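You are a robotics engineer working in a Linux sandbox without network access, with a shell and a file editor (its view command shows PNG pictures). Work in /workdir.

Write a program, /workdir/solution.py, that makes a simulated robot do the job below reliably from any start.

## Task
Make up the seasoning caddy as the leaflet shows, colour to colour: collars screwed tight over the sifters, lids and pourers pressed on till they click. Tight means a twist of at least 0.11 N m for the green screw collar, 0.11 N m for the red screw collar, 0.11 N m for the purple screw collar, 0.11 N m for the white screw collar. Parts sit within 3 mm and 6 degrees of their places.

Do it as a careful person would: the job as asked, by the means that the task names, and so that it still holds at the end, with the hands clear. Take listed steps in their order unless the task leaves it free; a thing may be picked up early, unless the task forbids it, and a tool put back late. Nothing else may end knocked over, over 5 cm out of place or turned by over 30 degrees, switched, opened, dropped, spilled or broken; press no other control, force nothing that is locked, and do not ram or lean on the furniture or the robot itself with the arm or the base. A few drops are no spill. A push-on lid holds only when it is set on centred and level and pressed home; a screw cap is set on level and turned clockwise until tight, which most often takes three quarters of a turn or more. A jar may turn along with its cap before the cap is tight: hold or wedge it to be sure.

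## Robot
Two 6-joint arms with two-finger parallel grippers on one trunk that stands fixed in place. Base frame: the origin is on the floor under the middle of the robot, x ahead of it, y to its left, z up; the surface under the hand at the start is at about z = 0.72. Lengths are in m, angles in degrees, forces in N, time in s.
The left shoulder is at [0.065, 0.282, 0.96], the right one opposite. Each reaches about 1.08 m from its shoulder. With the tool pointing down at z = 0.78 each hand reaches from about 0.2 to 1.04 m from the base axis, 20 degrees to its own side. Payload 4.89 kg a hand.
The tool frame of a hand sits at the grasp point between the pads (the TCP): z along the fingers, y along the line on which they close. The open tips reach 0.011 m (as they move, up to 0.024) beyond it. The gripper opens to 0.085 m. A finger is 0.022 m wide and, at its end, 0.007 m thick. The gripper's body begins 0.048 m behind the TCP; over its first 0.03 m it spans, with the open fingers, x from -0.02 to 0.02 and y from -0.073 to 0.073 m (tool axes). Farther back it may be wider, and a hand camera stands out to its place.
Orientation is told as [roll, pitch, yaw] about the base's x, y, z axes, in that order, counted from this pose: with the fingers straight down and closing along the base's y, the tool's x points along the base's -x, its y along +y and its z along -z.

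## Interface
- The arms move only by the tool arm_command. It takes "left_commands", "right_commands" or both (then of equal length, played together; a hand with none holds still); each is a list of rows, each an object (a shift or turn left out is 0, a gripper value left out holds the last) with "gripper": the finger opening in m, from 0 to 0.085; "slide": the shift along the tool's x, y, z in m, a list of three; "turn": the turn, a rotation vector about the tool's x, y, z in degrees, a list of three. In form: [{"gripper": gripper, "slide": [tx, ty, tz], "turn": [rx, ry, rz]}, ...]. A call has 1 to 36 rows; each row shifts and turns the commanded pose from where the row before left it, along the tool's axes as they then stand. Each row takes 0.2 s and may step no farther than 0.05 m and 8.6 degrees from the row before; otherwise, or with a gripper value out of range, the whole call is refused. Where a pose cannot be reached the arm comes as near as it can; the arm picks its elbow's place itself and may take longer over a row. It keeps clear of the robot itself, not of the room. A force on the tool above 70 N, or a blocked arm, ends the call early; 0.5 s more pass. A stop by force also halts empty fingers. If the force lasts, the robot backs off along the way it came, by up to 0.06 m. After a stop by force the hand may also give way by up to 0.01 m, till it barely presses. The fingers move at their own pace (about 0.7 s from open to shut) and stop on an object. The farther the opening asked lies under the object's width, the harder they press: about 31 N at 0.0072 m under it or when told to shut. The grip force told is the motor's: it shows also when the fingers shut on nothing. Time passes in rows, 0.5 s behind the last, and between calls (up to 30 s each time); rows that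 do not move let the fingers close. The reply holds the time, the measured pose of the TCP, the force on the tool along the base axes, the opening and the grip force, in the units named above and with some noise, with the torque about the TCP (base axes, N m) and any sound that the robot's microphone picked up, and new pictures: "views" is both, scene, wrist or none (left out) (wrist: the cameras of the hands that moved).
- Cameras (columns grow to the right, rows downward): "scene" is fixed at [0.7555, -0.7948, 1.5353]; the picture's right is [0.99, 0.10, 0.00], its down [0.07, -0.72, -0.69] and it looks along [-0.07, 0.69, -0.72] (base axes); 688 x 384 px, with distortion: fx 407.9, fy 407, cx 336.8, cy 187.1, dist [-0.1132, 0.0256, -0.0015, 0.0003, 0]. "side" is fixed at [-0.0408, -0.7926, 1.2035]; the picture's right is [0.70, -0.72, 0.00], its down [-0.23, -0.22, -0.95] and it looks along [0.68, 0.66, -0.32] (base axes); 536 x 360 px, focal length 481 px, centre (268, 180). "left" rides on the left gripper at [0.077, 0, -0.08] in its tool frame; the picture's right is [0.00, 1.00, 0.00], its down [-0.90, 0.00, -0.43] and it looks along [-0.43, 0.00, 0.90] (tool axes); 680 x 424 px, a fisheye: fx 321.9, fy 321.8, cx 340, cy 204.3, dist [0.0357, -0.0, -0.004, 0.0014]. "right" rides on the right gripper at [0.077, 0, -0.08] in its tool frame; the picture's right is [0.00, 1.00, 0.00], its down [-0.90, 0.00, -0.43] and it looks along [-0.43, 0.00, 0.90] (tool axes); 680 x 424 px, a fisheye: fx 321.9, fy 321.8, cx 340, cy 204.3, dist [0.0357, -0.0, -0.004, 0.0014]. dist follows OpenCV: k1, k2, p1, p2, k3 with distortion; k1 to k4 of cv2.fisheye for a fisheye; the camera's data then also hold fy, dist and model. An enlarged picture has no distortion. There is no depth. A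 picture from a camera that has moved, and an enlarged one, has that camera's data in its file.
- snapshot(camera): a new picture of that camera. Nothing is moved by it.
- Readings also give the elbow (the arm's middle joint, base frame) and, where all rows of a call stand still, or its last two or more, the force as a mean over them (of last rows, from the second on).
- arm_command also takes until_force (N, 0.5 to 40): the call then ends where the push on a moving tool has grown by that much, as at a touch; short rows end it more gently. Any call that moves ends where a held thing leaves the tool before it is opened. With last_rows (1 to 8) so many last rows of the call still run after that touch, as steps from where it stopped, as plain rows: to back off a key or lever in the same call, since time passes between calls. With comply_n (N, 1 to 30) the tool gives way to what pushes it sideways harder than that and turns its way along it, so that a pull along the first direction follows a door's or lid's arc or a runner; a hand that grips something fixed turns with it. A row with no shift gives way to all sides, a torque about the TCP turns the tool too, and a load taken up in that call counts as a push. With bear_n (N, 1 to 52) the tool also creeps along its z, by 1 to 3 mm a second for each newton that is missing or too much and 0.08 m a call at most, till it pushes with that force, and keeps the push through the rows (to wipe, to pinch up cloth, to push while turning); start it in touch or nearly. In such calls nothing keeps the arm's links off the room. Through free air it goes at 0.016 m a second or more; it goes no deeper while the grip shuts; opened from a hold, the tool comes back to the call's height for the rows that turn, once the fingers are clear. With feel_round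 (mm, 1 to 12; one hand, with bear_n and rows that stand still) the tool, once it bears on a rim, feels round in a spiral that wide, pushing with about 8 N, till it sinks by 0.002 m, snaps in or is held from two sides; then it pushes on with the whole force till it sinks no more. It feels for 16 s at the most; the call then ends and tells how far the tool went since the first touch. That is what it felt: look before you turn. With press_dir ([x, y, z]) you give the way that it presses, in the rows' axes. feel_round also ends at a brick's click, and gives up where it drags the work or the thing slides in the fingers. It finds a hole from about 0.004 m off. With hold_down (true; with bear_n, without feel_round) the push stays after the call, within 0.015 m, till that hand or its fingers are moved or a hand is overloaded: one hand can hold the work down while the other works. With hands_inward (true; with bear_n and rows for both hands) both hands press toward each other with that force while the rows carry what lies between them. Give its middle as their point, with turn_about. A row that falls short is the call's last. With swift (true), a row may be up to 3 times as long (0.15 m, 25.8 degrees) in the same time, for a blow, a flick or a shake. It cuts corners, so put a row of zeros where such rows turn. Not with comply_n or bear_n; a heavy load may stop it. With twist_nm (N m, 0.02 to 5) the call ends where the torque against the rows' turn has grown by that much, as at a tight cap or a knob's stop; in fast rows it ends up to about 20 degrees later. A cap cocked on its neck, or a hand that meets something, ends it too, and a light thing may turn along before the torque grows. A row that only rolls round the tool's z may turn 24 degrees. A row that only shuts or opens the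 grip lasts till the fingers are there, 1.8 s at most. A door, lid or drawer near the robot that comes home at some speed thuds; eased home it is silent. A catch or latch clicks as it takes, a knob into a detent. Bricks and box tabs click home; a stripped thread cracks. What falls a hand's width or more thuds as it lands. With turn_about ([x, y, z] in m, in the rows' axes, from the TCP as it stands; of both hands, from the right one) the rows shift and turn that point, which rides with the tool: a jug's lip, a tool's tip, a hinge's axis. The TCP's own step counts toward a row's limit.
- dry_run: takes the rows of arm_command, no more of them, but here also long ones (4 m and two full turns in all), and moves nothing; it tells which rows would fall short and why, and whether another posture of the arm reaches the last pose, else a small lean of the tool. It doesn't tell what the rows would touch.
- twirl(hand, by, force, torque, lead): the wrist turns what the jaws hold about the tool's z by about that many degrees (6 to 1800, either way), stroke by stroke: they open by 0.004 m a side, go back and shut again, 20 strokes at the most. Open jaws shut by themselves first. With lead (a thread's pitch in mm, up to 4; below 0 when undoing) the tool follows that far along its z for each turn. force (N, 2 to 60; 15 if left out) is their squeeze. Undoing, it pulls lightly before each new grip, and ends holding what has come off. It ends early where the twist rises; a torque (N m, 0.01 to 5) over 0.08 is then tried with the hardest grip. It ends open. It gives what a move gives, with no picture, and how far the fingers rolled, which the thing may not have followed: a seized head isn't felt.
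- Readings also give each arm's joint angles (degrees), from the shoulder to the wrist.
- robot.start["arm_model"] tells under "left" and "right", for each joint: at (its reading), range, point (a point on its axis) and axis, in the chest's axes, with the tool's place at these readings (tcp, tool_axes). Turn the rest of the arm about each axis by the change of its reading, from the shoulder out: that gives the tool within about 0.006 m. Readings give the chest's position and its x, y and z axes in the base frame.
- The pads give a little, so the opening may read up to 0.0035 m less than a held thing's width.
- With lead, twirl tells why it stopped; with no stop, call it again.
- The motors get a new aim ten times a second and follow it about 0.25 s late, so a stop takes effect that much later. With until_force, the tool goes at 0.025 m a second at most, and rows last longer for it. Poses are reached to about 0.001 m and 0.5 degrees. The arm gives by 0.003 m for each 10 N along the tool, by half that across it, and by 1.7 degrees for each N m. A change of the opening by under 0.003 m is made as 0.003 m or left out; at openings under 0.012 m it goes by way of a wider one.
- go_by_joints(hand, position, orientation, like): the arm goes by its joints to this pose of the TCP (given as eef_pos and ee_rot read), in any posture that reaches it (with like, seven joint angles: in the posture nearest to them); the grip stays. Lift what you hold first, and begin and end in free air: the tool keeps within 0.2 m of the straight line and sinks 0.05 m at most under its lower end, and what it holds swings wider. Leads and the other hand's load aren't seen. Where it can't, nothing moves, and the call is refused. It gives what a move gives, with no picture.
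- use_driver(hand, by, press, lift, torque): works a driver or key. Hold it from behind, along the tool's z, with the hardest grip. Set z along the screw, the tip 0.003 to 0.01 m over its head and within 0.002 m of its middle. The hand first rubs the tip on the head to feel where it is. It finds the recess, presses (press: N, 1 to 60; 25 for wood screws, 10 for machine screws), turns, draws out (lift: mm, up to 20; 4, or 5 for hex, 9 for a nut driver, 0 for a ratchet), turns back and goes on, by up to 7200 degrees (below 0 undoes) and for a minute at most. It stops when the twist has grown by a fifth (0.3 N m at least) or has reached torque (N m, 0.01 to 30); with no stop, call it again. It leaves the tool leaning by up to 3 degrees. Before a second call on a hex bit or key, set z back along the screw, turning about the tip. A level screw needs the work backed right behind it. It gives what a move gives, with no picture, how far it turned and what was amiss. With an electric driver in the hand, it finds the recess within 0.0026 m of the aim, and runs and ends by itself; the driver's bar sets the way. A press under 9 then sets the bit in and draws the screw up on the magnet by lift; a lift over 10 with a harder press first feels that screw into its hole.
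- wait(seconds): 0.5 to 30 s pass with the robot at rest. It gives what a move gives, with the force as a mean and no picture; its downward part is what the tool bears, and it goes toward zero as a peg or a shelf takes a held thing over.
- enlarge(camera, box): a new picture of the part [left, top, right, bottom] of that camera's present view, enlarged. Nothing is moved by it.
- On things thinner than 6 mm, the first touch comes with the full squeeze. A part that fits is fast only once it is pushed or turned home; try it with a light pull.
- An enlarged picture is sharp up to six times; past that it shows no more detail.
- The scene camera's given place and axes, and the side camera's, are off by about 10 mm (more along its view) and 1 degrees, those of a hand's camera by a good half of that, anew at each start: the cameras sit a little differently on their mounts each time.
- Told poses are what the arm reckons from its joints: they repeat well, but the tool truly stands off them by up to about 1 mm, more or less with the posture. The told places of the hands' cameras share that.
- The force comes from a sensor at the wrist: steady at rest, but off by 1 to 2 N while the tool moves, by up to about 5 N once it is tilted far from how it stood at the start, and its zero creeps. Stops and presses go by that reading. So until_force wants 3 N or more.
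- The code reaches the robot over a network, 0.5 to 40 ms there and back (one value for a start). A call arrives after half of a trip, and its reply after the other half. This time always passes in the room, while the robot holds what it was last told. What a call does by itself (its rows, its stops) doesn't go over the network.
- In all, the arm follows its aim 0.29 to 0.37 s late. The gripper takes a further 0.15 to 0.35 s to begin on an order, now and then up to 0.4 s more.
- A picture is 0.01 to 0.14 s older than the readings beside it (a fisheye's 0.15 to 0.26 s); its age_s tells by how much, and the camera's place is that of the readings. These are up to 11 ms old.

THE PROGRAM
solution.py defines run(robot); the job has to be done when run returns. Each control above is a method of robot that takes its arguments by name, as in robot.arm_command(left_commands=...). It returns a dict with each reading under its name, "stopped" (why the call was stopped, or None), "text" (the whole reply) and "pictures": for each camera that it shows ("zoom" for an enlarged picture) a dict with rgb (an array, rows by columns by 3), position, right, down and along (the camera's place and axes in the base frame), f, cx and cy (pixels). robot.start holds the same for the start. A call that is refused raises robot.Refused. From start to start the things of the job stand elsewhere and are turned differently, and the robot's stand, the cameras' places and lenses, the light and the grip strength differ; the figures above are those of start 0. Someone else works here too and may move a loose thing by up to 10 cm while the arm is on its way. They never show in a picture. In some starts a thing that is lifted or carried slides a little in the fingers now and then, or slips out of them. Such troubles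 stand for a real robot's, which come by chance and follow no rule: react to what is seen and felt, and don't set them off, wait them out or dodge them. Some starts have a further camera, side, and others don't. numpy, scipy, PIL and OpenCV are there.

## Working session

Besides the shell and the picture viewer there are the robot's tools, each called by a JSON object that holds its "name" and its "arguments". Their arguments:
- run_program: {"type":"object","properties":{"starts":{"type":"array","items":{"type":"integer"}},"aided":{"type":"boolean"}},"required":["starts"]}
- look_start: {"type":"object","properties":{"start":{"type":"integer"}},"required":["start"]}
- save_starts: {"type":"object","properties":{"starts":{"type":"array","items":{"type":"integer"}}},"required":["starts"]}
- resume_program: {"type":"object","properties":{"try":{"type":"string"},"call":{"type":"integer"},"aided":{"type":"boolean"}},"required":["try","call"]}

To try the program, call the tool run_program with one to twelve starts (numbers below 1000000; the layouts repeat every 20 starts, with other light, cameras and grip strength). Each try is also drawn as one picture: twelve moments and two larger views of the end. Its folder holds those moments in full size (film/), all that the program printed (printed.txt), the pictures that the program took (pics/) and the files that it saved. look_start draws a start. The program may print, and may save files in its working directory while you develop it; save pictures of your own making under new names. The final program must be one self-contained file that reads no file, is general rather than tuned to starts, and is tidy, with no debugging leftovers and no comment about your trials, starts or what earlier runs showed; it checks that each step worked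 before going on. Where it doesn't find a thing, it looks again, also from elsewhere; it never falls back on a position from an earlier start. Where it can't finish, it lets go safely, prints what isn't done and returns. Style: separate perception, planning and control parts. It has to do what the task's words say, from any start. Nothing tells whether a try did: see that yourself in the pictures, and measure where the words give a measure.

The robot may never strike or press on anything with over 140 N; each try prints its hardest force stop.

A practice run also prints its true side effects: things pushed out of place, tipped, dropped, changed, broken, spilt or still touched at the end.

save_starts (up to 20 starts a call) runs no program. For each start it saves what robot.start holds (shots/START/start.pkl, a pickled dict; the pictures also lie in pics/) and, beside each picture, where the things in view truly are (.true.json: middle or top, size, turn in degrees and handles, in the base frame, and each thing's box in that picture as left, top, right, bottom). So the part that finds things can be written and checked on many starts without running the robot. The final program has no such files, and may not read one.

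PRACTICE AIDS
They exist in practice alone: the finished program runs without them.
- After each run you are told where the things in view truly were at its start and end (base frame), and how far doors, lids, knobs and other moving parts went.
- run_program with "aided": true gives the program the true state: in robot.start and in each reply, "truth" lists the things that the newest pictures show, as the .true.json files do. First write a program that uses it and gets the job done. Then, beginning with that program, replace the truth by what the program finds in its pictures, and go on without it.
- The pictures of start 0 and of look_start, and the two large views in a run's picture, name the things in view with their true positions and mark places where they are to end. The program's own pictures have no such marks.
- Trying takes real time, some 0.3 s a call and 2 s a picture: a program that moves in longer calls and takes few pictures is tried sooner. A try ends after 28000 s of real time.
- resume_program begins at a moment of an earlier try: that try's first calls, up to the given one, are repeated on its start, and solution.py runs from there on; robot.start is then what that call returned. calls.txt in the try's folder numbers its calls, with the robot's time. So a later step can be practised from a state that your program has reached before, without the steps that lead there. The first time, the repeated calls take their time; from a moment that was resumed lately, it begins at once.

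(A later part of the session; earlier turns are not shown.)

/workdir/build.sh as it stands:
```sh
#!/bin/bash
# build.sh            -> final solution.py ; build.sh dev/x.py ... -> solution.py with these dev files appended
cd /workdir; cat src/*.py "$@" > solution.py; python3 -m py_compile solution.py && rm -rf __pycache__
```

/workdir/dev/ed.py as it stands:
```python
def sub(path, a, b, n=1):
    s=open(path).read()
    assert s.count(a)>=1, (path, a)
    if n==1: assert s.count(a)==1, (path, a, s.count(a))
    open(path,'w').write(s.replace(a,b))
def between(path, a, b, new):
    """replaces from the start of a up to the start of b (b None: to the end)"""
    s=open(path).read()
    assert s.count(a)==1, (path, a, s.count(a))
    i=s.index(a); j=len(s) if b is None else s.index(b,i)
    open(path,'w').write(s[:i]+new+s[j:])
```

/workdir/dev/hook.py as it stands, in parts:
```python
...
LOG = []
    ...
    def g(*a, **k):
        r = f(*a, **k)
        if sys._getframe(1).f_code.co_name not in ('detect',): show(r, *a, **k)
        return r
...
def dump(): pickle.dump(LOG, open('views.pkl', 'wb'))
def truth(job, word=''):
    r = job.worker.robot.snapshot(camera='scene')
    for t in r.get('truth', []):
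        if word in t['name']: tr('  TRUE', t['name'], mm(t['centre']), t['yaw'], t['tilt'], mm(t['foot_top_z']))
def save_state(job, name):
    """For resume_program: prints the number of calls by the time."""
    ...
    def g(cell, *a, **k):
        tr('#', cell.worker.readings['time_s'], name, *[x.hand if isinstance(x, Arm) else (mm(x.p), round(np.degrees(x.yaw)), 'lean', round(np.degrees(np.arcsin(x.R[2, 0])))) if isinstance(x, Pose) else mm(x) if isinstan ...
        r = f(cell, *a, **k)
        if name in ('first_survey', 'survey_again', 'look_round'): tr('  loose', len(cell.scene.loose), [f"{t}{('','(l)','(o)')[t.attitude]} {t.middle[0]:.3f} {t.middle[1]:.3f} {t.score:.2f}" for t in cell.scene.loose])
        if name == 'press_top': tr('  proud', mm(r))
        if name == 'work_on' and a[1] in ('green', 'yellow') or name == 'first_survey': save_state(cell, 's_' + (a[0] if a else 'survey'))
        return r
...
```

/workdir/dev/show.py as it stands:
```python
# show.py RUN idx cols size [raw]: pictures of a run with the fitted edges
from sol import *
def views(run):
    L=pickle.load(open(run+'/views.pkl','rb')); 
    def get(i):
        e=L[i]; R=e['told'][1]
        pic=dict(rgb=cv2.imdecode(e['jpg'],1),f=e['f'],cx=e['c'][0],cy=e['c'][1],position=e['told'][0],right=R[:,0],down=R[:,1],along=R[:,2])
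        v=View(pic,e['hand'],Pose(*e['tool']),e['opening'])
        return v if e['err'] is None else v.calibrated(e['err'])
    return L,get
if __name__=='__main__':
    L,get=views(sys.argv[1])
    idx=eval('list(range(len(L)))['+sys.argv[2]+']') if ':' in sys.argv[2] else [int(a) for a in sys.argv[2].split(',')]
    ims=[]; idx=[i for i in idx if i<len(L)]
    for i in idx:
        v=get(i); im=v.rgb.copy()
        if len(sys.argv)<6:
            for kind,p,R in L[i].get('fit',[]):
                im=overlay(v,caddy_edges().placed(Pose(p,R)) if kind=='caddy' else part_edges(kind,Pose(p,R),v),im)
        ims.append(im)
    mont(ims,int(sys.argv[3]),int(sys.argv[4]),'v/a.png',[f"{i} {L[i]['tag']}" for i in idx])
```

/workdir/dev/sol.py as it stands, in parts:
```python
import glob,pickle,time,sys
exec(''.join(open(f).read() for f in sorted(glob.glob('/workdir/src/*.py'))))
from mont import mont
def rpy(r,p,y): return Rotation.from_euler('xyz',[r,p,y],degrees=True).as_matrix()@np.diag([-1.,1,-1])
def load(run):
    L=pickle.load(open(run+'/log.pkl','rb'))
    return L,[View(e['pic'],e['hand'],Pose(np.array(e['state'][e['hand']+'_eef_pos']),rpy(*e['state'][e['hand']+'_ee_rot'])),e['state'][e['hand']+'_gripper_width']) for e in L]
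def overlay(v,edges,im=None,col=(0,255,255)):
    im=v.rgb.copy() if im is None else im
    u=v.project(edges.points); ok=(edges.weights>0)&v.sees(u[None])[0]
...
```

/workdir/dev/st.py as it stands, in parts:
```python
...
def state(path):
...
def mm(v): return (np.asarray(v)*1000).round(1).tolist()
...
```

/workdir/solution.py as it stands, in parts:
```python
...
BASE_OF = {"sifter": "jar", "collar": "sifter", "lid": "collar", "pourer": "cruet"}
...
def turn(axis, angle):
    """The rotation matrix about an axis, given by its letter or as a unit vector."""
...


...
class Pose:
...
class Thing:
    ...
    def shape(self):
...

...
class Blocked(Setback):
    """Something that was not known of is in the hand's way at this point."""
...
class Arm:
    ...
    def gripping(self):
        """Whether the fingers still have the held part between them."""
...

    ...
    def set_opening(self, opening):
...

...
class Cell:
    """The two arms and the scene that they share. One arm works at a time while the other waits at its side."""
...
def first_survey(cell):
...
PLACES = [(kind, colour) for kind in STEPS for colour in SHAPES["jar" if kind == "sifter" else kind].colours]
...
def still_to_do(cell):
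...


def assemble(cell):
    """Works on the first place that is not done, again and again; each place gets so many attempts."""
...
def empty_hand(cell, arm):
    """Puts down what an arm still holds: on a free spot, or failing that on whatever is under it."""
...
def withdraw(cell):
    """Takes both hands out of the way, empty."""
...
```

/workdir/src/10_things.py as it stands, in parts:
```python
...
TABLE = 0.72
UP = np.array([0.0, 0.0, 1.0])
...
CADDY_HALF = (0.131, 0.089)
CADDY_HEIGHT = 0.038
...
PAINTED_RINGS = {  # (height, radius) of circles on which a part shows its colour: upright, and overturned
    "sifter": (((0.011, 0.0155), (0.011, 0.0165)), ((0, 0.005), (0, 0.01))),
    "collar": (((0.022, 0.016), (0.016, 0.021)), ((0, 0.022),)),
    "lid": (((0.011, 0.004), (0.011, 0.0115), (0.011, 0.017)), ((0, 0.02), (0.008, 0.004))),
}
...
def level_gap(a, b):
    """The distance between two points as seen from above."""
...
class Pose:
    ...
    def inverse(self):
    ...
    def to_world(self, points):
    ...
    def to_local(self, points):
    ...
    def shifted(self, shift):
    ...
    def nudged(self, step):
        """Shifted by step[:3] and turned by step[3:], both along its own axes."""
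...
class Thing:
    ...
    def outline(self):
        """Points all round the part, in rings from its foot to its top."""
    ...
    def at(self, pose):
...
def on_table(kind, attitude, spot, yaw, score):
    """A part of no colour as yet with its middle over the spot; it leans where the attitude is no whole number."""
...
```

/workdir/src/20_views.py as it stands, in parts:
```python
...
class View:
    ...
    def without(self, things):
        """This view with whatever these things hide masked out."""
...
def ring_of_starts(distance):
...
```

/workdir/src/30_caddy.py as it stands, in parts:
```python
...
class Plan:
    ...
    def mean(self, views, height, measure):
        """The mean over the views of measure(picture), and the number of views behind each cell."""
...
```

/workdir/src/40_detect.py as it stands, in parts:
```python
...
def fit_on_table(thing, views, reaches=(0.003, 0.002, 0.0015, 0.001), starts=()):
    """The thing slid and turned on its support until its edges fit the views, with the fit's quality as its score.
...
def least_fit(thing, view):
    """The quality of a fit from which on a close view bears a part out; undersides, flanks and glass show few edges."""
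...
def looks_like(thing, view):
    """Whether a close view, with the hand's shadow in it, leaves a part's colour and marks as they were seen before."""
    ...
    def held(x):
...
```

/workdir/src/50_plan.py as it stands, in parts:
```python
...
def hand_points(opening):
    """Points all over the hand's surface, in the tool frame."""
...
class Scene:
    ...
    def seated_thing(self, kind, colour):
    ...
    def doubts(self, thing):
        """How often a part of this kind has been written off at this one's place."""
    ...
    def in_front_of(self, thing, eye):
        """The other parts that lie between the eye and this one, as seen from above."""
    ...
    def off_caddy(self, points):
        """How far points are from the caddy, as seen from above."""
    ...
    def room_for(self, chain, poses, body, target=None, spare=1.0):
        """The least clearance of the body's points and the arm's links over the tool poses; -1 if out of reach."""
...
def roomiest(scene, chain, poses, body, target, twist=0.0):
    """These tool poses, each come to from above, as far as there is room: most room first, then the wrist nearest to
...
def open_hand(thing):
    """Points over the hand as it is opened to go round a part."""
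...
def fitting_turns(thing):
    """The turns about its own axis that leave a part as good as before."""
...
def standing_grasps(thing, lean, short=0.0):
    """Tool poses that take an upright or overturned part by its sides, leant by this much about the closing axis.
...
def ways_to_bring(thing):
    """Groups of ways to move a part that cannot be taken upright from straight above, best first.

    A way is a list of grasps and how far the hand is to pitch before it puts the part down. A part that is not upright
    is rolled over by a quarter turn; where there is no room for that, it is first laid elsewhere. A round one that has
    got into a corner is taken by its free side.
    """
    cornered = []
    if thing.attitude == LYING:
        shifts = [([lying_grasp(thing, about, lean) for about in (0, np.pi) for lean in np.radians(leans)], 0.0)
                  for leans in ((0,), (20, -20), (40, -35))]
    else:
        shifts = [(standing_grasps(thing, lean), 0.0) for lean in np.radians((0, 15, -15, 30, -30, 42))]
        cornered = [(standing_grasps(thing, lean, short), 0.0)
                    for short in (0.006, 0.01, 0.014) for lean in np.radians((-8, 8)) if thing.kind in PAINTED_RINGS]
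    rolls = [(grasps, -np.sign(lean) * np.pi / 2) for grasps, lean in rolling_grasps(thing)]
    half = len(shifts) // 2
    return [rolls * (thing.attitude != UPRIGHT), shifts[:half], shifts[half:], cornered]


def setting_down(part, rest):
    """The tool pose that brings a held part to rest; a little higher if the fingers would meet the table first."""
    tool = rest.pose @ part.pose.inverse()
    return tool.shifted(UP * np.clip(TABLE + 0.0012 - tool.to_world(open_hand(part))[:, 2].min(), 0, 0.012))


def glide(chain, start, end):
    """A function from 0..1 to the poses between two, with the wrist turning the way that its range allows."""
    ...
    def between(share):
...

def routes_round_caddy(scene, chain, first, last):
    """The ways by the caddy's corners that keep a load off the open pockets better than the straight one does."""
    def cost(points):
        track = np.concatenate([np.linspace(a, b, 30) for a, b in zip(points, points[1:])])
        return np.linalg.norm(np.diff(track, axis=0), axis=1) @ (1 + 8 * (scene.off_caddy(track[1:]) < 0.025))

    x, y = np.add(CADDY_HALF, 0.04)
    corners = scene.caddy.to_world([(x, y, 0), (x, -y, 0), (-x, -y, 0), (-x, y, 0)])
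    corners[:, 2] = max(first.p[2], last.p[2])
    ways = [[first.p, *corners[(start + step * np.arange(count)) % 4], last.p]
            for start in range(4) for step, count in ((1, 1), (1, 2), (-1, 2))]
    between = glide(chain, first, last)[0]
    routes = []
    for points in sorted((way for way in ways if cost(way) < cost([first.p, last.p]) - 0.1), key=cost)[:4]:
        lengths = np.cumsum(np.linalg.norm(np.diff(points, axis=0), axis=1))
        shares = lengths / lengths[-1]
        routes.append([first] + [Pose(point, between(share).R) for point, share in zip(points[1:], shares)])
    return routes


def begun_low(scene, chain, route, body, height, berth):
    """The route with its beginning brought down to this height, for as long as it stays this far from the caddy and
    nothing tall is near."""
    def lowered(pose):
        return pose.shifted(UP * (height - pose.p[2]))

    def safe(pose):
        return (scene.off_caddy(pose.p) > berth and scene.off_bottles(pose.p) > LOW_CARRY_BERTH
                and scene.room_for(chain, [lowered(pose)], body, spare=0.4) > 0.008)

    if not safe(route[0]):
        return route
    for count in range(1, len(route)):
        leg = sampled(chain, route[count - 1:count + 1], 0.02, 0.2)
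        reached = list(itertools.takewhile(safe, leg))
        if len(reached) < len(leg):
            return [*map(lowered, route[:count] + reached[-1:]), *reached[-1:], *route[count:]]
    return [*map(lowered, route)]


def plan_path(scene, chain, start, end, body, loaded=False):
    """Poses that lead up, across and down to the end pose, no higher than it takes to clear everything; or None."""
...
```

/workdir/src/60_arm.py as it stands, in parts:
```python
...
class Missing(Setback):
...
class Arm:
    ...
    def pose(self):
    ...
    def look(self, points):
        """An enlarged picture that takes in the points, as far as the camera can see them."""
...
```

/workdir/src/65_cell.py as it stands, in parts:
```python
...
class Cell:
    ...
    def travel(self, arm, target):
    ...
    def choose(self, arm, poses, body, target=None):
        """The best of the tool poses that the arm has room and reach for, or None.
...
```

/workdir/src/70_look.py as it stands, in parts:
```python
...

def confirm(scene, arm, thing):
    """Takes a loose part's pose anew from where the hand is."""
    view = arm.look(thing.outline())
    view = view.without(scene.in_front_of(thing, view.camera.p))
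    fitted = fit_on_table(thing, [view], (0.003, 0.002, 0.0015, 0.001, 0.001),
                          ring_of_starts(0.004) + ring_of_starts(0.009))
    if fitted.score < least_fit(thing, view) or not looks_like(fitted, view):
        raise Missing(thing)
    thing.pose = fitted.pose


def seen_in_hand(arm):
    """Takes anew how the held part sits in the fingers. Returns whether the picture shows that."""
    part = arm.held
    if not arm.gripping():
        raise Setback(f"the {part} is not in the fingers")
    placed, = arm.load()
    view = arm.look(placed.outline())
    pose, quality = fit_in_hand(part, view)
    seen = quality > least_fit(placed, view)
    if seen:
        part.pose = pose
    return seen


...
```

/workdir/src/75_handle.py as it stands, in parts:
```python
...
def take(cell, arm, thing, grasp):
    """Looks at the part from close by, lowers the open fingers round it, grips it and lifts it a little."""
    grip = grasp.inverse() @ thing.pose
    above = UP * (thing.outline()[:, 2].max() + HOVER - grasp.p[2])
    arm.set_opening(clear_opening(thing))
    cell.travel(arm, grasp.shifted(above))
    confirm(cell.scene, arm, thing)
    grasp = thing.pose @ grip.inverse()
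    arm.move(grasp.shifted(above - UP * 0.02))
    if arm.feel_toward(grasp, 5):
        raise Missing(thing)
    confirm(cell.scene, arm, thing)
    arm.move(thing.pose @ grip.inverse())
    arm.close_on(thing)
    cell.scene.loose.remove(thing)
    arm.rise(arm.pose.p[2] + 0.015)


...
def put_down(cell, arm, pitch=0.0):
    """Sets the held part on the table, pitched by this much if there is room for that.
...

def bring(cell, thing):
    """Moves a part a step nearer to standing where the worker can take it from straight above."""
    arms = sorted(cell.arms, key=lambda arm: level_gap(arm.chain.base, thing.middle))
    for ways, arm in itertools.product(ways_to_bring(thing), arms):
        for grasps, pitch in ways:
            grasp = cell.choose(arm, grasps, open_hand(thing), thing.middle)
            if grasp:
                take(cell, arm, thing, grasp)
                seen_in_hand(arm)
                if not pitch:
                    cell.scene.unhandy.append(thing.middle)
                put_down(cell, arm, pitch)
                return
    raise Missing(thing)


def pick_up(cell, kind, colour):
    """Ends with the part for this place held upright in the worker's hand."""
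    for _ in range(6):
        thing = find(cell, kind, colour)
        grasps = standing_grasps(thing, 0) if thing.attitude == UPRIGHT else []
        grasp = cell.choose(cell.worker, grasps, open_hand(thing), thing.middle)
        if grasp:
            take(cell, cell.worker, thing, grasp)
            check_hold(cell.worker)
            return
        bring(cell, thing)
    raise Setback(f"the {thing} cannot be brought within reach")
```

```bash
cd /workdir; export PYTHONPATH=$PYTHONPATH:dev; cat > dev/t43.py <<'E'
from st import *
import glob
def ways(scene,chains,t):
    out=[]
    for gi,ws in enumerate(ways_to_bring(t)):
        for grasps,pitch in ws:
            b=open_hand(t)
            out.append((gi,[round(1000*max(min(scene.room_for(ch,[g.shifted(UP*r) for r in (0.1,0.06,0.025,0)],b,t.middle), 1 if g.to_world(b)[:,2].min()>TABLE+0.001 else -0.5) for g in grasps)) for ch in chains.values()]))
    return out
for s in (6,7):
    scene,chains=state(f'runs/037_start{s}/s_survey.pkl')
    later,_=state(f'runs/037_start{s}/s_jar.pkl')
    t=[x for x in later.loose if x.kind=='jar'][0]
    scene.loose=[x for x in scene.loose if str(x)!='white jar']+[t]
    print(s,mm(t.middle),np.degrees(t.heading),[(str(x),mm(x.middle-t.middle)[:2]) for x in scene.loose if level_gap(x.middle,t.middle)<0.15],scene.span,scene.leaflet.to_local(t.middle))
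    print(ways(scene,chains,t))
    t=[x for x in later.loose if x.kind=='jar'][0]; print('later',ways(later,chains,t))
scene,chains=state('runs/037_start11/t_97.pkl'); t=scene.loose[0]; print([(str(x),mm(x.middle-t.middle)[:2]) for x in scene.loose if level_gap(x.middle,t.middle)<0.15]); print(ways(scene,chains,t))
E
python3 dev/t43.py; python3 dev/show.py runs/037_start4 85,86,93,94 4 400 >/dev/null; grep -A8 "^# 581.5" runs/037_start4/trace.txt | cut -c1-250
```

```text
6 [474.7, -201.0, 744.0] -56.52229674797357 [('yellow pourer', [65.6, -27.0]), ('green jar', [-44.9, -35.0]), ('white jar', [0.0, 0.0])] (np.float64(-0.3150043692595828), np.float64(0.34637064519628685)) [-0.35359653 -0.15045121  0.024     ]
[(0, [-31, -1000]), (0, [-20, -1000]), (1, [-19, -19]), (2, [-12, -12]), (2, [-9, -9])]
later [(0, [-31, -1000]), (0, [0, -1000]), (1, [13, 13]), (2, [14, 14]), (2, [17, 15])]
7 [525.2, -543.0, 744.0] -81.7271186626586 [('red jar', [-71.5, 3.4]), ('white jar', [0.0, 0.0])] (np.float64(-0.33816564245110464), np.float64(0.34239315641698)) [-0.25180855 -0.34155921  0.024     ]
[(0, [-71, -1000]), (0, [-52, -1000]), (1, [-17, -1000]), (2, [-14, -1000]), (2, [-6, -1000])]
later [(0, [-68, -1000]), (0, [-49, -1000]), (1, [56, -1000]), (2, [61, -1000]), (2, [41, -1000])]
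[('sifter', [0.0, 0.0]), ('brown cruet', [39.0, 43.4]), ('yellow cruet', [-25.6, -85.4])]
[(0, [-13, -23]), (0, [-5, -5]), (1, [-14, -1000]), (1, [-6, -10]), (1, [-6, -10]), (2, [-6, -6]), (2, [-6, -6]), (2, [-6, -9]), (3, [-6, -9]), (3, [-8, -8]), (3, [-6, -6]), (3, [-6, -6]), (3, [-6, -6]), (3, [-6, -6])]
# 581.5 take right green collar ([584.0, -95.7, 783.9], -105, 'lean', -35)
 pic 85 table green collar [582.4, -101.6, 780.0] d [-0.1, -0.3] 0.0 q 0.95
 pic 86 table green collar [582.3, -101.9, 780.0] d [-0.1, -0.3] 0.0 q 0.94
SETBACK the green collar is not where it was
# 621.7 recover the green collar is not where it was collar green
# 621.7 look_round green collar
  loose 14 ['yellow pourer(l) 0.651 -0.035 1.22', 'brown pourer(l) 0.602 -0.312 1.20', 'brown cruet 0.320 -0.158 1.16', 'purple collar 0.835 0.186 1.17', 'white collar 0.753 0.213 1.18', 'yellow cruet 0.601 -0.391 1.26', 'red collar 0.444 0.195 1.36'
  odd 90 ['green collar t180 h0 [12.0, 66.3, 49.0] 1.34']
# 653.3 take right green collar ([583.9, -95.5, 783.9], -105, 'lean', -35)
```

View /workdir/v/a.png

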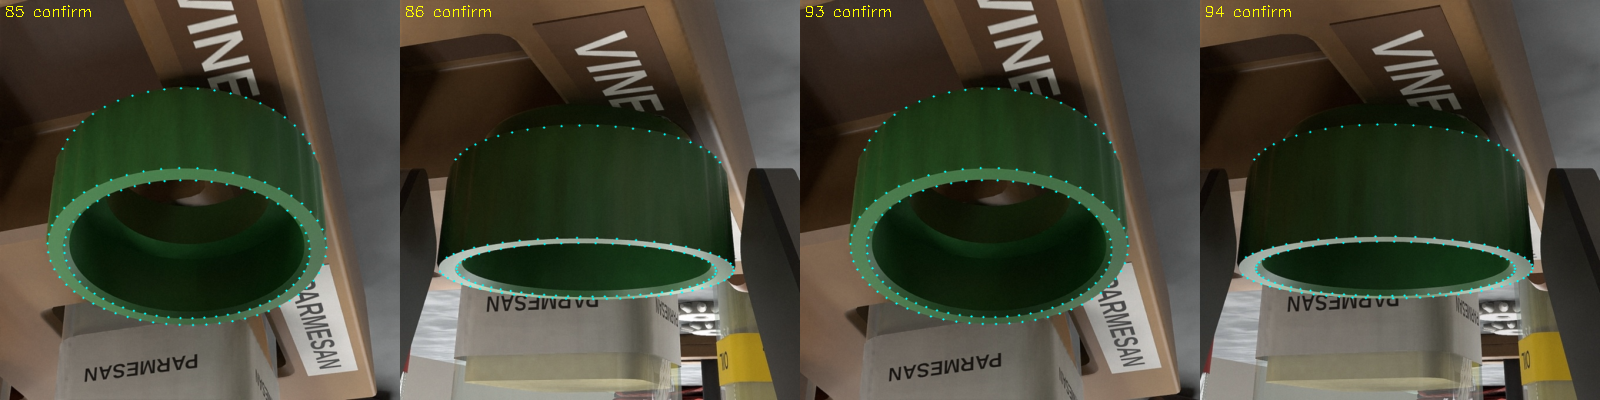

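```bash
cd /workdir; export PYTHONPATH=$PYTHONPATH:dev; python3 - <<'E'
from ed import *
sub('src/50_plan.py','for short in (0.006, 0.01, 0.014) for lean in np.radians((-8, 8)) if thing.kind in PAINTED_RINGS]',
 'for short in (0.006, 0.01, 0.014, 0.018) for lean in np.radians((-8, 8))]')
sub('src/50_plan.py','shifts[half:], cornered]','shifts[half:],\n            cornered * (thing.kind in PAINTED_RINGS)]')
sub('src/50_plan.py','''def setting_down(part, rest):''','''def in_the_way(scene, chains, thing):
    """Yields the loose neighbours of a part whose going would make room to take it: singly if that will do."""
    def gap(other):
        return level_gap(other.middle, thing.middle)

    near = sorted((other for other in scene.loose if other is not thing and gap(other) < 0.14), key=gap)[:4]
    grasps = [grasp for ways in ways_to_bring(thing)[:3] for grasps, _ in ways for grasp in grasps]
    cleared = copy.copy(scene)
    for gone in (group for count in (1, 2, 3) for group in itertools.combinations(near, count)):
        cleared.loose = [other for other in scene.loose if other not in gone]
        if any(roomiest(cleared, chain, grasps, open_hand(thing), thing.middle) for chain in chains):
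            yield from gone


def setting_down(part, rest):''')
between('src/50_plan.py','def routes_round_caddy','    between = glide(chain, first, last)[0]\n    routes = []','''def routes_round_caddy(scene, chain, first, last):
    """The ways round the caddy that keep a load off its pockets and gaps better than the straight one does.

    They go by its corners, and may come in to the end square to the nearest side.
    """
    def cost(points):
        track = np.concatenate([np.linspace(a, b, 60) for a, b in zip(points, points[1:])])
        return np.linalg.norm(np.diff(track, axis=0), axis=1) @ (1 + 15 * (scene.off_caddy(track[1:]) < 0.025))

    x, y = np.add(CADDY_HALF, 0.04)
    along, across, _ = scene.caddy.to_local(last.p)
    marks = scene.caddy.to_world([(x, y, 0), (x, -y, 0), (-x, -y, 0), (-x, y, 0),
                                  (along, np.copysign(y, across), 0), (np.copysign(x, along), across, 0)])
    marks[:, 2] = max(first.p[2], last.p[2])
    by_corners = [[]] + [[(start + step * index) % 4 for index in range(count)]
                         for start in range(4) for step, count in ((1, 1), (1, 2), (-1, 2))]
    entries = [[]] if scene.off_caddy(last.p) else [[], [4], [5]]
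    ways = [[first.p, *marks[corners + entry], last.p] for corners in by_corners for entry in entries]
''')
sub('src/50_plan.py','key=cost)[:4]:','key=cost)[:8]:')
between('src/70_look.py','def confirm(','def seen_in_hand','''def confirm(scene, arm, thing):
    """Takes a loose part's pose anew from where the hand is. Returns the view."""
    view = arm.look(thing.outline())
    view = view.without(scene.in_front_of(thing, view.camera.p))
    fitted = fit_on_table(thing, [view], (0.003, 0.002, 0.0015, 0.001, 0.001),
                          ring_of_starts(0.004) + ring_of_starts(0.009))
    if fitted.score < least_fit(thing, view):
        raise Missing(thing)
    thing.pose = fitted.pose
    return view


''')
sub('src/75_handle.py','''    cell.travel(arm, grasp.shifted(above))
    confirm(cell.scene, arm, thing)
''','''    cell.travel(arm, grasp.shifted(above))
    if not looks_like(thing, confirm(cell.scene, arm, thing)):
        raise Missing(thing)
''')
between('src/75_handle.py','def bring(','def pick_up','''def bring(cell, thing):
    """Moves a part a step nearer to standing where the worker can take it. Returns whether there was room for that."""
    arms = sorted(cell.arms, key=lambda arm: level_gap(arm.chain.base, thing.middle))
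    for ways, arm in itertools.product(ways_to_bring(thing), arms):
        for grasps, pitch in ways:
            grasp = cell.choose(arm, grasps, open_hand(thing), thing.middle)
            if grasp:
                take(cell, arm, thing, grasp)
                seen_in_hand(arm)
                if not pitch:
                    cell.scene.unhandy.append(thing.middle)
                put_down(cell, arm, pitch)
                return True
    return False


def make_room(cell, thing):
    """Moves a neighbour out of the way of a part, once a second look has borne that part out."""
    scene = cell.scene
    neighbours = in_the_way(scene, [arm.chain for arm in cell.arms], thing)
    if not (scene.doubts(thing) and any(bring(cell, other) for other in neighbours)):
        raise Missing(thing)


''')
sub('src/75_handle.py','''        bring(cell, thing)
''','''        if not bring(cell, thing):
            make_room(cell, thing)
''')
sub('src/75_handle.py','for _ in range(6):','for _ in range(8):')
E
./build.sh; cat > dev/t44.py <<'E'
from st import *
import time
for s in (6,7):
    scene,chains=state(f'runs/037_start{s}/s_survey.pkl')
    later,_=state(f'runs/037_start{s}/s_jar.pkl')
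    t=[x for x in later.loose if x.kind=='jar'][0]
    scene.loose=[x for x in scene.loose if str(x)!='white jar']+[t]
    t0=time.time(); 
    for o in in_the_way(scene,list(chains.values()),t):
        print(s,o,round(time.time()-t0,1),[bool(roomiest(scene,chains['right'],g,open_hand(o),o.middle)) for ws in ways_to_bring(o) for g,_ in ws])
scene,chains=state('runs/037_start11/t_97.pkl'); t=scene.loose[0]; t0=time.time()
for o in in_the_way(scene,list(chains.values()),t): print(o,round(time.time()-t0,1),[bool(roomiest(scene,chains['right'],g,open_hand(o),o.middle)) for ws in ways_to_bring(o) for g,_ in ws])
scene,chains=state('runs/037_start4/t_143.pkl')
for x in (0.106,0.1):
  t=on_table('sifter',0,scene.caddy.to_world((x,0,0))[:2],0,1); t.pose=t.pose.shifted(UP*CADDY_HEIGHT)
  print([bool(roomiest(scene,chains['right'],g,open_hand(t),t.middle)) for ws in ways_to_bring(t) for g,_ in ws])
E
python3 dev/t44.py
```

```text
6 green jar 0.1 [True, True, False, True, True, True]
6 green jar 0.5 [True, True, False, True, True, True]
6 yellow pourer 0.6 [False, False, False, False, False]
7 red jar 0.1 [True, True, True, True, True, True]
brown cruet 1.4 [True, True, True, True, True, True]
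yellow cruet 2.9 [True, True, True, True, True, True]
brown cruet 4.4 [True, True, True, True, True, True]
yellow cruet 4.6 [True, True, True, True, True, True]
[False, False, False, False, False, False, False, False, False, False, False, False, True, True]
[False, False, False, False, False, False, False, False, False, False, False, False, False, False]
```

```bash
cd /workdir; export PYTHONPATH=$PYTHONPATH:dev; cat > dev/t45.py <<'E'
from st import *
import time,os
old={}
src=open('old/src_g/50_plan.py').read(); i=src.index('def routes_round_caddy'); j=src.index('def begun_low')
new=routes_round_caddy; exec(src[i:j]); oldf=routes_round_caddy
import sol
def plan(f,*a):
    plan_path.__globals__['routes_round_caddy']=f
    return plan_path(*a,loaded=True)
res={0:[],1:[]}
for s in (80,81,82,83,84,85,86,87):
    scene,chains=state(f'runs/031_start{s}/s_jar.pkl'); ch=chains['right']; row=[]
    for t in [t for t in scene.loose if t.kind=='collar' and t.score>0.9]:
        g=roomiest(scene,ch,standing_grasps(t,0),open_hand(t),t.middle)
        if not g: continue
        g=g[0]; held=t.at(g.inverse()@t.pose); body=np.concatenate([hand_points(0.046),held.outline()])
        goal=scene.seated_thing('jar',t.colour).pose.shifted(UP*0.076)
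        tool=roomiest(scene,ch,[goal.nudged((0,0,0,0,0,a))@held.pose.inverse() for a in fitting_turns(t)],body,goal.p)[0]
        end=tool.shifted(UP*(0.874-goal.p[2])); keep=scene.loose; scene.loose=[o for o in keep if o is not t]
        out=[]
        for k,f in enumerate((oldf,new)):
            t0=time.time(); P=plan(f,scene,ch,g.shifted(UP*0.015),end,body)
            tr=np.concatenate([np.linspace(a.p,b.p,200) for a,b in zip(P,P[1:])]); d=np.linalg.norm(np.diff(tr,axis=0),axis=1); L=abs(scene.caddy.to_local(tr[1:]))
            inner=(L[:,0]<0.12)&(L[:,1]<0.066)&~((L[:,0]>0.075)&(L[:,1]>0.034))
            out.append(f'{d.sum():.2f}/{d@inner*1000:.0f}/{time.time()-t0:.1f}s'); res[k].append((d.sum(),d@inner))
        scene.loose=keep; row.append(t.colour+' '+' > '.join(out))
    print(s,' | '.join(row))
print([np.mean(res[k],0) for k in res])
E
python3 dev/t45.py
```

```text
80 purple 0.12/30/0.0s > 0.15/0/0.0s | green 0.18/38/0.0s > 0.22/0/0.0s | red 0.50/0/0.0s > 0.38/0/0.0s | white 0.56/0/0.1s > 0.43/0/0.0s
81 white 0.17/29/0.0s > 0.22/0/0.0s | purple 0.18/31/0.0s > 0.23/0/0.0s | red 0.51/0/0.1s > 0.38/0/0.0s
82 purple 0.12/0/0.0s > 0.15/0/0.0s | red 0.53/0/0.1s > 0.41/0/0.0s | white 0.68/0/0.1s > 0.56/0/0.1s
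83 purple 0.13/0/0.0s > 0.13/0/0.0s | red 0.77/0/0.1s > 0.64/0/0.1s | white 0.58/0/0.1s > 0.45/0/0.0s | green 0.39/0/0.0s > 0.44/0/0.0s
84 red 0.71/0/0.1s > 0.58/0/0.1s | green 0.21/0/0.0s > 0.24/0/0.0s
85 purple 0.13/0/0.0s > 0.15/0/0.0s | red 0.67/0/0.1s > 0.55/0/0.1s
86 white 0.66/0/0.1s > 0.54/0/0.1s | purple 0.14/22/0.0s > 0.18/0/0.0s | green 0.33/0/0.0s > 0.35/0/0.0s | red 0.60/0/0.1s > 0.48/0/0.1s
87 white 0.18/0/0.0s > 0.18/0/0.0s | red 0.79/0/0.1s > 0.67/0/0.1s | green 0.74/0/0.1s > 0.62/0/0.1s | purple 0.11/0/0.0s > 0.11/0/0.0s
[array([0.4116296 , 0.00577328]), array([0.36220473, 0.        ])]
```

```bash
cd /workdir; export PYTHONPATH=$PYTHONPATH:dev; python3 - <<'E'
from ed import *
sub('src/50_plan.py','''    grasps = [grasp for ways in ways_to_bring(thing)[:3] for grasps, _ in ways for grasp in grasps]
''','''    grasps = [grasp for ways in ways_to_bring(thing)[:3] for way in ways for grasp in way[0]]
''')
E
cat > dev/e19.py <<'E'
# short job, with parts let fall at random on their way, and one sifter laid into the mouth of a gap
import random
RNG = random.Random(1); FELL = {}; NOW = [None]
PLACES[:] = [p for p in PLACES if p[0] in ('jar', 'sifter', 'cruet', 'pourer')]
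ATTEMPT_TWISTS = ATTEMPT_TWISTS[:6]
_work = work_on
def work_on(cell, kind, colour):
    NOW[0] = (kind, colour); return _work(cell, kind, colour)
_send = Arm.send
def _falling(self, rows, **o):
    place = NOW[0]
    if self.held and not o and len(rows) > 3 and place and place not in FELL and place != ('sifter', 'green') and sys._getframe(2).f_code.co_name == 'follow':
        steps = [np.linalg.norm(r.get('slide', [0])) for r in rows]
        if RNG.random() < sum(steps) / (0.3 if self.held.shape.square else 0.7):
            i = RNG.choices(range(len(rows)), steps)[0]; FELL[place] = 1
            rows = [dict(r) for r in rows[:i + 2]]; rows[max(i - 1, 0)]['gripper'] = min(self.held_width + 0.012, 0.085)
            _send(self, rows + [{}]); _send(self, [{'gripper': self.held_width - 0.009}, {}]); self.aim = self.pose
            if not self.gripping():
                tr('FALL', self.readings['time_s'], self.held, mm(self.pose.p), len(LOG))
                raise Blocked('let fall', self.pose.p)
    return _send(self, rows, **o)
Arm.send = _falling
_set_on = set_on
def set_on(cell, colour):
    arm, scene = cell.worker, cell.scene; part = arm.held
    if NOW[0] == ('sifter', 'green') and NOW[0] not in FELL:
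        FELL[NOW[0]] = 1
        foot = scene.caddy.to_world((RNG.choice((-1, 1)) * RNG.choice((0.052, 0.054, 0.054, 0.111)), 0, 0.103))
        tool = cell.choose(arm, [Pose(foot, turn('z', a)) @ part.pose.inverse() for a in np.radians(np.arange(0, 360, 30))], open_hand(part))
        if tool:
            cell.travel(arm, tool); arm.set_opening(0.046); arm.set_opening(0.03)
            tr('FALL', arm.readings['time_s'], 'gap', part, mm(scene.caddy.to_local(foot)), len(LOG)); raise Blocked('let fall', arm.pose.p)
    return _set_on(cell, colour)
_room = make_room
def make_room(cell, thing):
    tr('ROOM', thing, thing.attitude, mm(thing.middle), cell.scene.doubts(thing)); return _room(cell, thing)
_print = print
def print(*a): tr('SAID', *a)
def run(robot):
    try:
        cell = Cell(robot); first_survey(cell); RNG.seed(int(cell.scene.caddy.p[0] * 1e5)); bad = []
        while still_to_do(cell):
            try: assemble(cell)
            except Stuck as t:
                place = still_to_do(cell)[0]; bad.append(place); tr('FAILED', place, t); save_state(cell, 'f_' + '_'.join(place)); truth(cell)
                PLACES[:] = [p for p in PLACES if p != place and not (p[1] == place[1] and BASE_OF.get(p[0]) == place[0])]
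                for arm in cell.arms: empty_hand(cell, arm)
                if len(bad) > 1: break
        withdraw(cell); _print(len(FELL), 'falls; failed:', bad)
    except Exception: traceback.print_exc()
    dump()
E
./build.sh dev/hook.py dev/e19.py; python3 -m pyflakes solution.py 2>/dev/null | head
```

```text
(no output)
```

{"name": "run_program", "arguments": {"starts": [12,13,14,15,16,17,18,19,6,7,11,4], "aided": true}}

```text
start 12: the program ran to its end; ended at 0 s after 0 calls; force stops 0; side effects: none; picture: runs/038_start12/film.png
truly, at the start (base frame, m): oak caddy middle [0.615, -0.15, 0.739], turned -90.0 degrees; oregano jar middle [0.761, -0.306, 0.763], turned 135.0 degrees; steel sifter middle [0.755, -0.032, 0.725], turned -167.0 degrees; chilli jar middle [0.369, -0.308, 0.763], turned 57.0 degrees; steel sifter middle [0.634, 0.129, 0.725], turned 65.0 degrees; garlic jar middle [0.721, -0.439, 0.763], turned 141.0 degrees; steel sifter middle [0.519, 0.187, 0.725], turned -42.0 degrees; parmesan jar middle [0.483, -0.452, 0.763], turned -106.0 degrees; steel sifter middle [0.818, 0.111, 0.725], turned 16.0 degrees; oil cruet middle [0.822, -0.447, 0.783], turned -179.0 degrees; vinegar cruet middle [0.646, -0.343, 0.783], turned 45.0 degrees; green screw collar middle [0.741, 0.135, 0.731], turned -119.0 degrees; green shaker lid middle [0.642, 0.207, 0.725], turned -44.0 degrees; red screw collar middle [0.388, 0.115, 0.731], turned -101.0 degrees; red shaker lid middle [0.533, 0.078, 0.725], turned 90.0 degrees; purple screw collar middle [0.341, -0.02, 0.731], turned 58.0 degrees
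truly, at the end (base frame, m): oak caddy middle [0.615, -0.15, 0.739], turned -90.0 degrees; oregano jar middle [0.761, -0.306, 0.763], turned 135.0 degrees; steel sifter middle [0.755, -0.032, 0.725], turned -167.0 degrees; chilli jar middle [0.369, -0.308, 0.763], turned 57.0 degrees; steel sifter middle [0.634, 0.129, 0.725], turned 65.0 degrees; garlic jar middle [0.721, -0.439, 0.763], turned 141.0 degrees; steel sifter middle [0.519, 0.187, 0.725], turned -42.0 degrees; parmesan jar middle [0.483, -0.452, 0.763], turned -106.0 degrees; steel sifter middle [0.818, 0.111, 0.725], turned 16.0 degrees; oil cruet middle [0.822, -0.447, 0.783], turned -179.0 degrees; vinegar cruet middle [0.646, -0.343, 0.783], turned 45.0 degrees; green screw collar middle [0.741, 0.135, 0.731], turned -119.0 degrees; green shaker lid middle [0.642, 0.207, 0.725], turned -44.0 degrees; red screw collar middle [0.388, 0.115, 0.731], turned -101.0 degrees; red shaker lid middle [0.533, 0.078, 0.725], turned 90.0 degrees; purple screw collar middle [0.341, -0.02, 0.731], turned 58.0 degrees
Traceback (most recent call last):
  File "solution.py", line 2581, in run
    cell = Cell(robot); first_survey(cell); RNG.seed(int(cell.scene.caddy.p[0] * 1e5)); bad = []
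                        ~~~~~~~~~~~~^^^^^^
  File "solution.py", line 2516, in g
    tr('#', cell.worker.readings['time_s'], name, *[x.hand if isinstance(x, Arm) else (mm(x.p), round(np.degrees(x.yaw)), 'lean', round(np.degrees(np.arcsin(x.R[2, 0])))) if isinstance(x, Pose) else mm(x) if isinstance(x, np.ndarray) and x.ndim == 1 else '' if isinstance(x, np.ndarray) else x for x in a])
    ~~^^^^^^^^^^^^^^^^^^^^^^^^^^^^^^^^^^^^^^^^^^^^^^^^^^^^^^^^^^^^^^^^^^^^^^^^^^^^^^^^^^^^^^^^^^^^^^^^^^^^^^^^^^^^^^^^^^^^^^^^^^^^^^^^^^^^^^^^^^^^^^^^^^^^^^^^^^^^^^^^^^^^^^^^^^^^^^^^^^^^^^^^^^^^^^^^^^^^^^^^^^^^^^^^^^^^^^^^^^^^^^^^^^^^^^^^^^^^^^^^^^^^^^^^^^^^^^^^^^^^^^^^^^^^^^^^^^^^^^^^^^^^^^^^^^^^^^^^^^^^
  File "solution.py", line 2450, in tr
    def tr(*a): print(*a, file=_OUT, flush=True)
                ~~~~~^^^^^^^^^^^^^^^^^^^^^^^^^^^
TypeError: print() got an unexpected keyword argument 'file'

start 13: the program ran to its end; ended at 0 s after 0 calls; force stops 0; side effects: none; picture: runs/038_start13/film.png
truly, at the start (base frame, m): oak caddy middle [0.665, -0.15, 0.739], turned -90.0 degrees; oregano jar middle [0.552, -0.352, 0.763], turned -164.0 degrees; steel sifter middle [0.7, 0.021, 0.725], turned 169.0 degrees; chilli jar middle [0.801, -0.295, 0.763], turned 77.0 degrees; steel sifter middle [0.439, -0.054, 0.725], turned 121.0 degrees; garlic jar middle [0.527, -0.44, 0.763], turned -157.0 degrees; steel sifter middle [0.802, 0.061, 0.725], turned -107.0 degrees; parmesan jar middle [0.527, -0.141, 0.763], turned 60.0 degrees; steel sifter middle [0.894, 0.105, 0.725], turned 28.0 degrees; oil cruet middle [0.941, -0.42, 0.783], turned 71.0 degrees; vinegar cruet middle [0.657, -0.359, 0.783], turned -132.0 degrees; green screw collar middle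 [0.74, 0.197, 0.731], turned 100.0 degrees; green shaker lid middle [0.827, 0.131, 0.725], turned 15.0 degrees; red screw collar middle [0.54, 0.175, 0.731], turned -64.0 degrees; red shaker lid middle [0.799, -0.013, 0.725], turned -104.0 degrees; purple screw collar middle [0.917, 0.188, 0.731], turned -28.0 degrees
truly, at the end (base frame, m): oak caddy middle [0.665, -0.15, 0.739], turned -90.0 degrees; oregano jar middle [0.552, -0.352, 0.763], turned -164.0 degrees; steel sifter middle [0.7, 0.021, 0.725], turned 169.0 degrees; chilli jar middle [0.801, -0.295, 0.763], turned 77.0 degrees; steel sifter middle [0.439, -0.054, 0.725], turned 121.0 degrees; garlic jar middle [0.527, -0.44, 0.763], turned -157.0 degrees; steel sifter middle [0.802, 0.061, 0.725], turned -107.0 degrees; parmesan jar middle [0.527, -0.141, 0.763], turned 60.0 degrees; steel sifter middle [0.894, 0.105, 0.725], turned 28.0 degrees; oil cruet middle [0.941, -0.42, 0.783], turned 71.0 degrees; vinegar cruet middle [0.657, -0.359, 0.783], turned -132.0 degrees; green screw collar middle [0.74, 0.197, 0.731], turned 100.0 degrees; green shaker lid middle [0.827, 0.131, 0.725], turned 15.0 degrees; red screw collar middle [0.54, 0.175, 0.731], turned -64.0 degrees; red shaker lid middle [0.799, -0.013, 0.725], turned -104.0 degrees; purple screw collar middle [0.917, 0.188, 0.731], turned -28.0 degrees
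Traceback (most recent call last):
  File "solution.py", line 2581, in run
    cell = Cell(robot); first_survey(cell); RNG.seed(int(cell.scene.caddy.p[0] * 1e5)); bad = []
                        ~~~~~~~~~~~~^^^^^^
  File "solution.py", line 2516, in g
    tr('#', cell.worker.readings['time_s'], name, *[x.hand if isinstance(x, Arm) else (mm(x.p), round(np.degrees(x.yaw)), 'lean', round(np.degrees(np.arcsin(x.R[2, 0])))) if isinstance(x, Pose) else mm(x) if isinstance(x, np.ndarray) and x.ndim == 1 else '' if isinstance(x, np.ndarray) else x for x in a])
    ~~^^^^^^^^^^^^^^^^^^^^^^^^^^^^^^^^^^^^^^^^^^^^^^^^^^^^^^^^^^^^^^^^^^^^^^^^^^^^^^^^^^^^^^^^^^^^^^^^^^^^^^^^^^^^^^^^^^^^^^^^^^^^^^^^^^^^^^^^^^^^^^^^^^^^^^^^^^^^^^^^^^^^^^^^^^^^^^^^^^^^^^^^^^^^^^^^^^^^^^^^^^^^^^^^^^^^^^^^^^^^^^^^^^^^^^^^^^^^^^^^^^^^^^^^^^^^^^^^^^^^^^^^^^^^^^^^^^^^^^^^^^^^^^^^^^^^^^^^^^^^
  File "solution.py", line 2450, in tr
    def tr(*a): print(*a, file=_OUT, flush=True)
                ~~~~~^^^^^^^^^^^^^^^^^^^^^^^^^^^
TypeError: print() got an unexpected keyword argument 'file'

start 14: the program ran to its end; ended at 0 s after 0 calls; force stops 0; side effects: none; picture: runs/038_start14/film.png
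truly, at the start (base frame, m): oak caddy middle [0.486, -0.199, 0.739], turned -174.0 degrees; oregano jar middle [0.664, -0.356, 0.763], turned -37.0 degrees; steel sifter middle [0.387, -0.034, 0.725], turned 34.0 degrees; chilli jar middle [0.734, -0.491, 0.763], turned 156.0 degrees; steel sifter middle [0.781, 0.109, 0.725], turned -154.0 degrees; garlic jar middle [0.558, -0.42, 0.763], turned -6.0 degrees; steel sifter middle [0.667, 0.181, 0.725], turned 79.0 degrees; parmesan jar middle [0.336, -0.355, 0.763], turned -33.0 degrees; steel sifter middle [0.387, 0.127, 0.725], turned -9.0 degrees; oil cruet middle [0.641, -0.47, 0.783], turned 90.0 degrees; vinegar cruet middle [0.394, -0.491, 0.783], turned -159.0 degrees; green screw collar middle [0.645, 0.104, 0.731], turned 70.0 degrees; green shaker lid middle [0.6, 0.191, 0.725], turned -167.0 degrees; red screw collar middle [0.563, 0.094, 0.731], turned 55.0 degrees; red shaker lid middle [0.834, 0.18, 0.725], turned 59.0 degrees; purple screw collar middle [0.52, 0.173, 0.731], turned 165.0 degrees
truly, at the end (base frame, m): oak caddy middle [0.486, -0.199, 0.739], turned -174.0 degrees; oregano jar middle [0.664, -0.356, 0.763], turned -37.0 degrees; steel sifter middle [0.387, -0.034, 0.725], turned 34.0 degrees; chilli jar middle [0.734, -0.491, 0.763], turned 156.0 degrees; steel sifter middle [0.781, 0.109, 0.725], turned -154.0 degrees; garlic jar middle [0.558, -0.42, 0.763], turned -6.0 degrees; steel sifter middle [0.667, 0.181, 0.725], turned 79.0 degrees; parmesan jar middle [0.336, -0.355, 0.763], turned -33.0 degrees; steel sifter middle [0.387, 0.127, 0.725], turned -9.0 degrees; oil cruet middle [0.641, -0.47, 0.783], turned 90.0 degrees; vinegar cruet middle [0.394, -0.491, 0.783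], turned -159.0 degrees; green screw collar middle [0.645, 0.104, 0.731], turned 70.0 degrees; green shaker lid middle [0.6, 0.191, 0.725], turned -167.0 degrees; red screw collar middle [0.563, 0.094, 0.731], turned 55.0 degrees; red shaker lid middle [0.834, 0.18, 0.725], turned 59.0 degrees; purple screw collar middle [0.52, 0.173, 0.731], turned 165.0 degrees
Traceback (most recent call last):
  File "solution.py", line 2581, in run
    cell = Cell(robot); first_survey(cell); RNG.seed(int(cell.scene.caddy.p[0] * 1e5)); bad = []
                        ~~~~~~~~~~~~^^^^^^
  File "solution.py", line 2516, in g
    tr('#', cell.worker.readings['time_s'], name, *[x.hand if isinstance(x, Arm) else (mm(x.p), round(np.degrees(x.yaw)), 'lean', round(np.degrees(np.arcsin(x.R[2, 0])))) if isinstance(x, Pose) else mm(x) if isinstance(x, np.ndarray) and x.ndim == 1 else '' if isinstance(x, np.ndarray) else x for x in a])
    ~~^^^^^^^^^^^^^^^^^^^^^^^^^^^^^^^^^^^^^^^^^^^^^^^^^^^^^^^^^^^^^^^^^^^^^^^^^^^^^^^^^^^^^^^^^^^^^^^^^^^^^^^^^^^^^^^^^^^^^^^^^^^^^^^^^^^^^^^^^^^^^^^^^^^^^^^^^^^^^^^^^^^^^^^^^^^^^^^^^^^^^^^^^^^^^^^^^^^^^^^^^^^^^^^^^^^^^^^^^^^^^^^^^^^^^^^^^^^^^^^^^^^^^^^^^^^^^^^^^^^^^^^^^^^^^^^^^^^^^^^^^^^^^^^^^^^^^^^^^^^^
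  File "solution.py", line 2450, in tr
    def tr(*a): print(*a, file=_OUT, flush=True)
                ~~~~~^^^^^^^^^^^^^^^^^^^^^^^^^^^
TypeError: print() got an unexpected keyword argument 'file'

start 15: the program ran to its end; ended at 0 s after 0 calls; force stops 0; side effects: none; picture: runs/038_start15/film.png
truly, at the start (base frame, m): oak caddy middle [0.615, -0.25, 0.739], turned -90.0 degrees; oregano jar middle [0.455, -0.375, 0.763], turned -39.0 degrees; steel sifter middle [0.47, -0.094, 0.725], turned -156.0 degrees; chilli jar middle [0.435, -0.503, 0.763], turned -72.0 degrees; steel sifter middle [0.632, -0.065, 0.725], turned 69.0 degrees; garlic jar middle [0.754, -0.568, 0.763], turned 155.0 degrees; steel sifter middle [0.694, 0.044, 0.725], turned 82.0 degrees; parmesan jar middle [0.532, -0.505, 0.763], turned -17.0 degrees; steel sifter middle [0.77, -0.066, 0.725], turned 69.0 degrees; oil cruet middle [0.685, -0.48, 0.783], turned 128.0 degrees; vinegar cruet middle [0.761, -0.388, 0.783], turned -168.0 degrees; green screw collar middle [0.552, -0.053, 0.731], turned -106.0 degrees; green shaker lid middle [0.465, 0.033, 0.725], turned -126.0 degrees; red screw collar middle [0.572, 0.017, 0.731], turned -97.0 degrees; red shaker lid middle [0.704, -0.035, 0.725], turned 77.0 degrees; purple screw collar middle [0.953, 0.024, 0.731], turned 44.0 degrees
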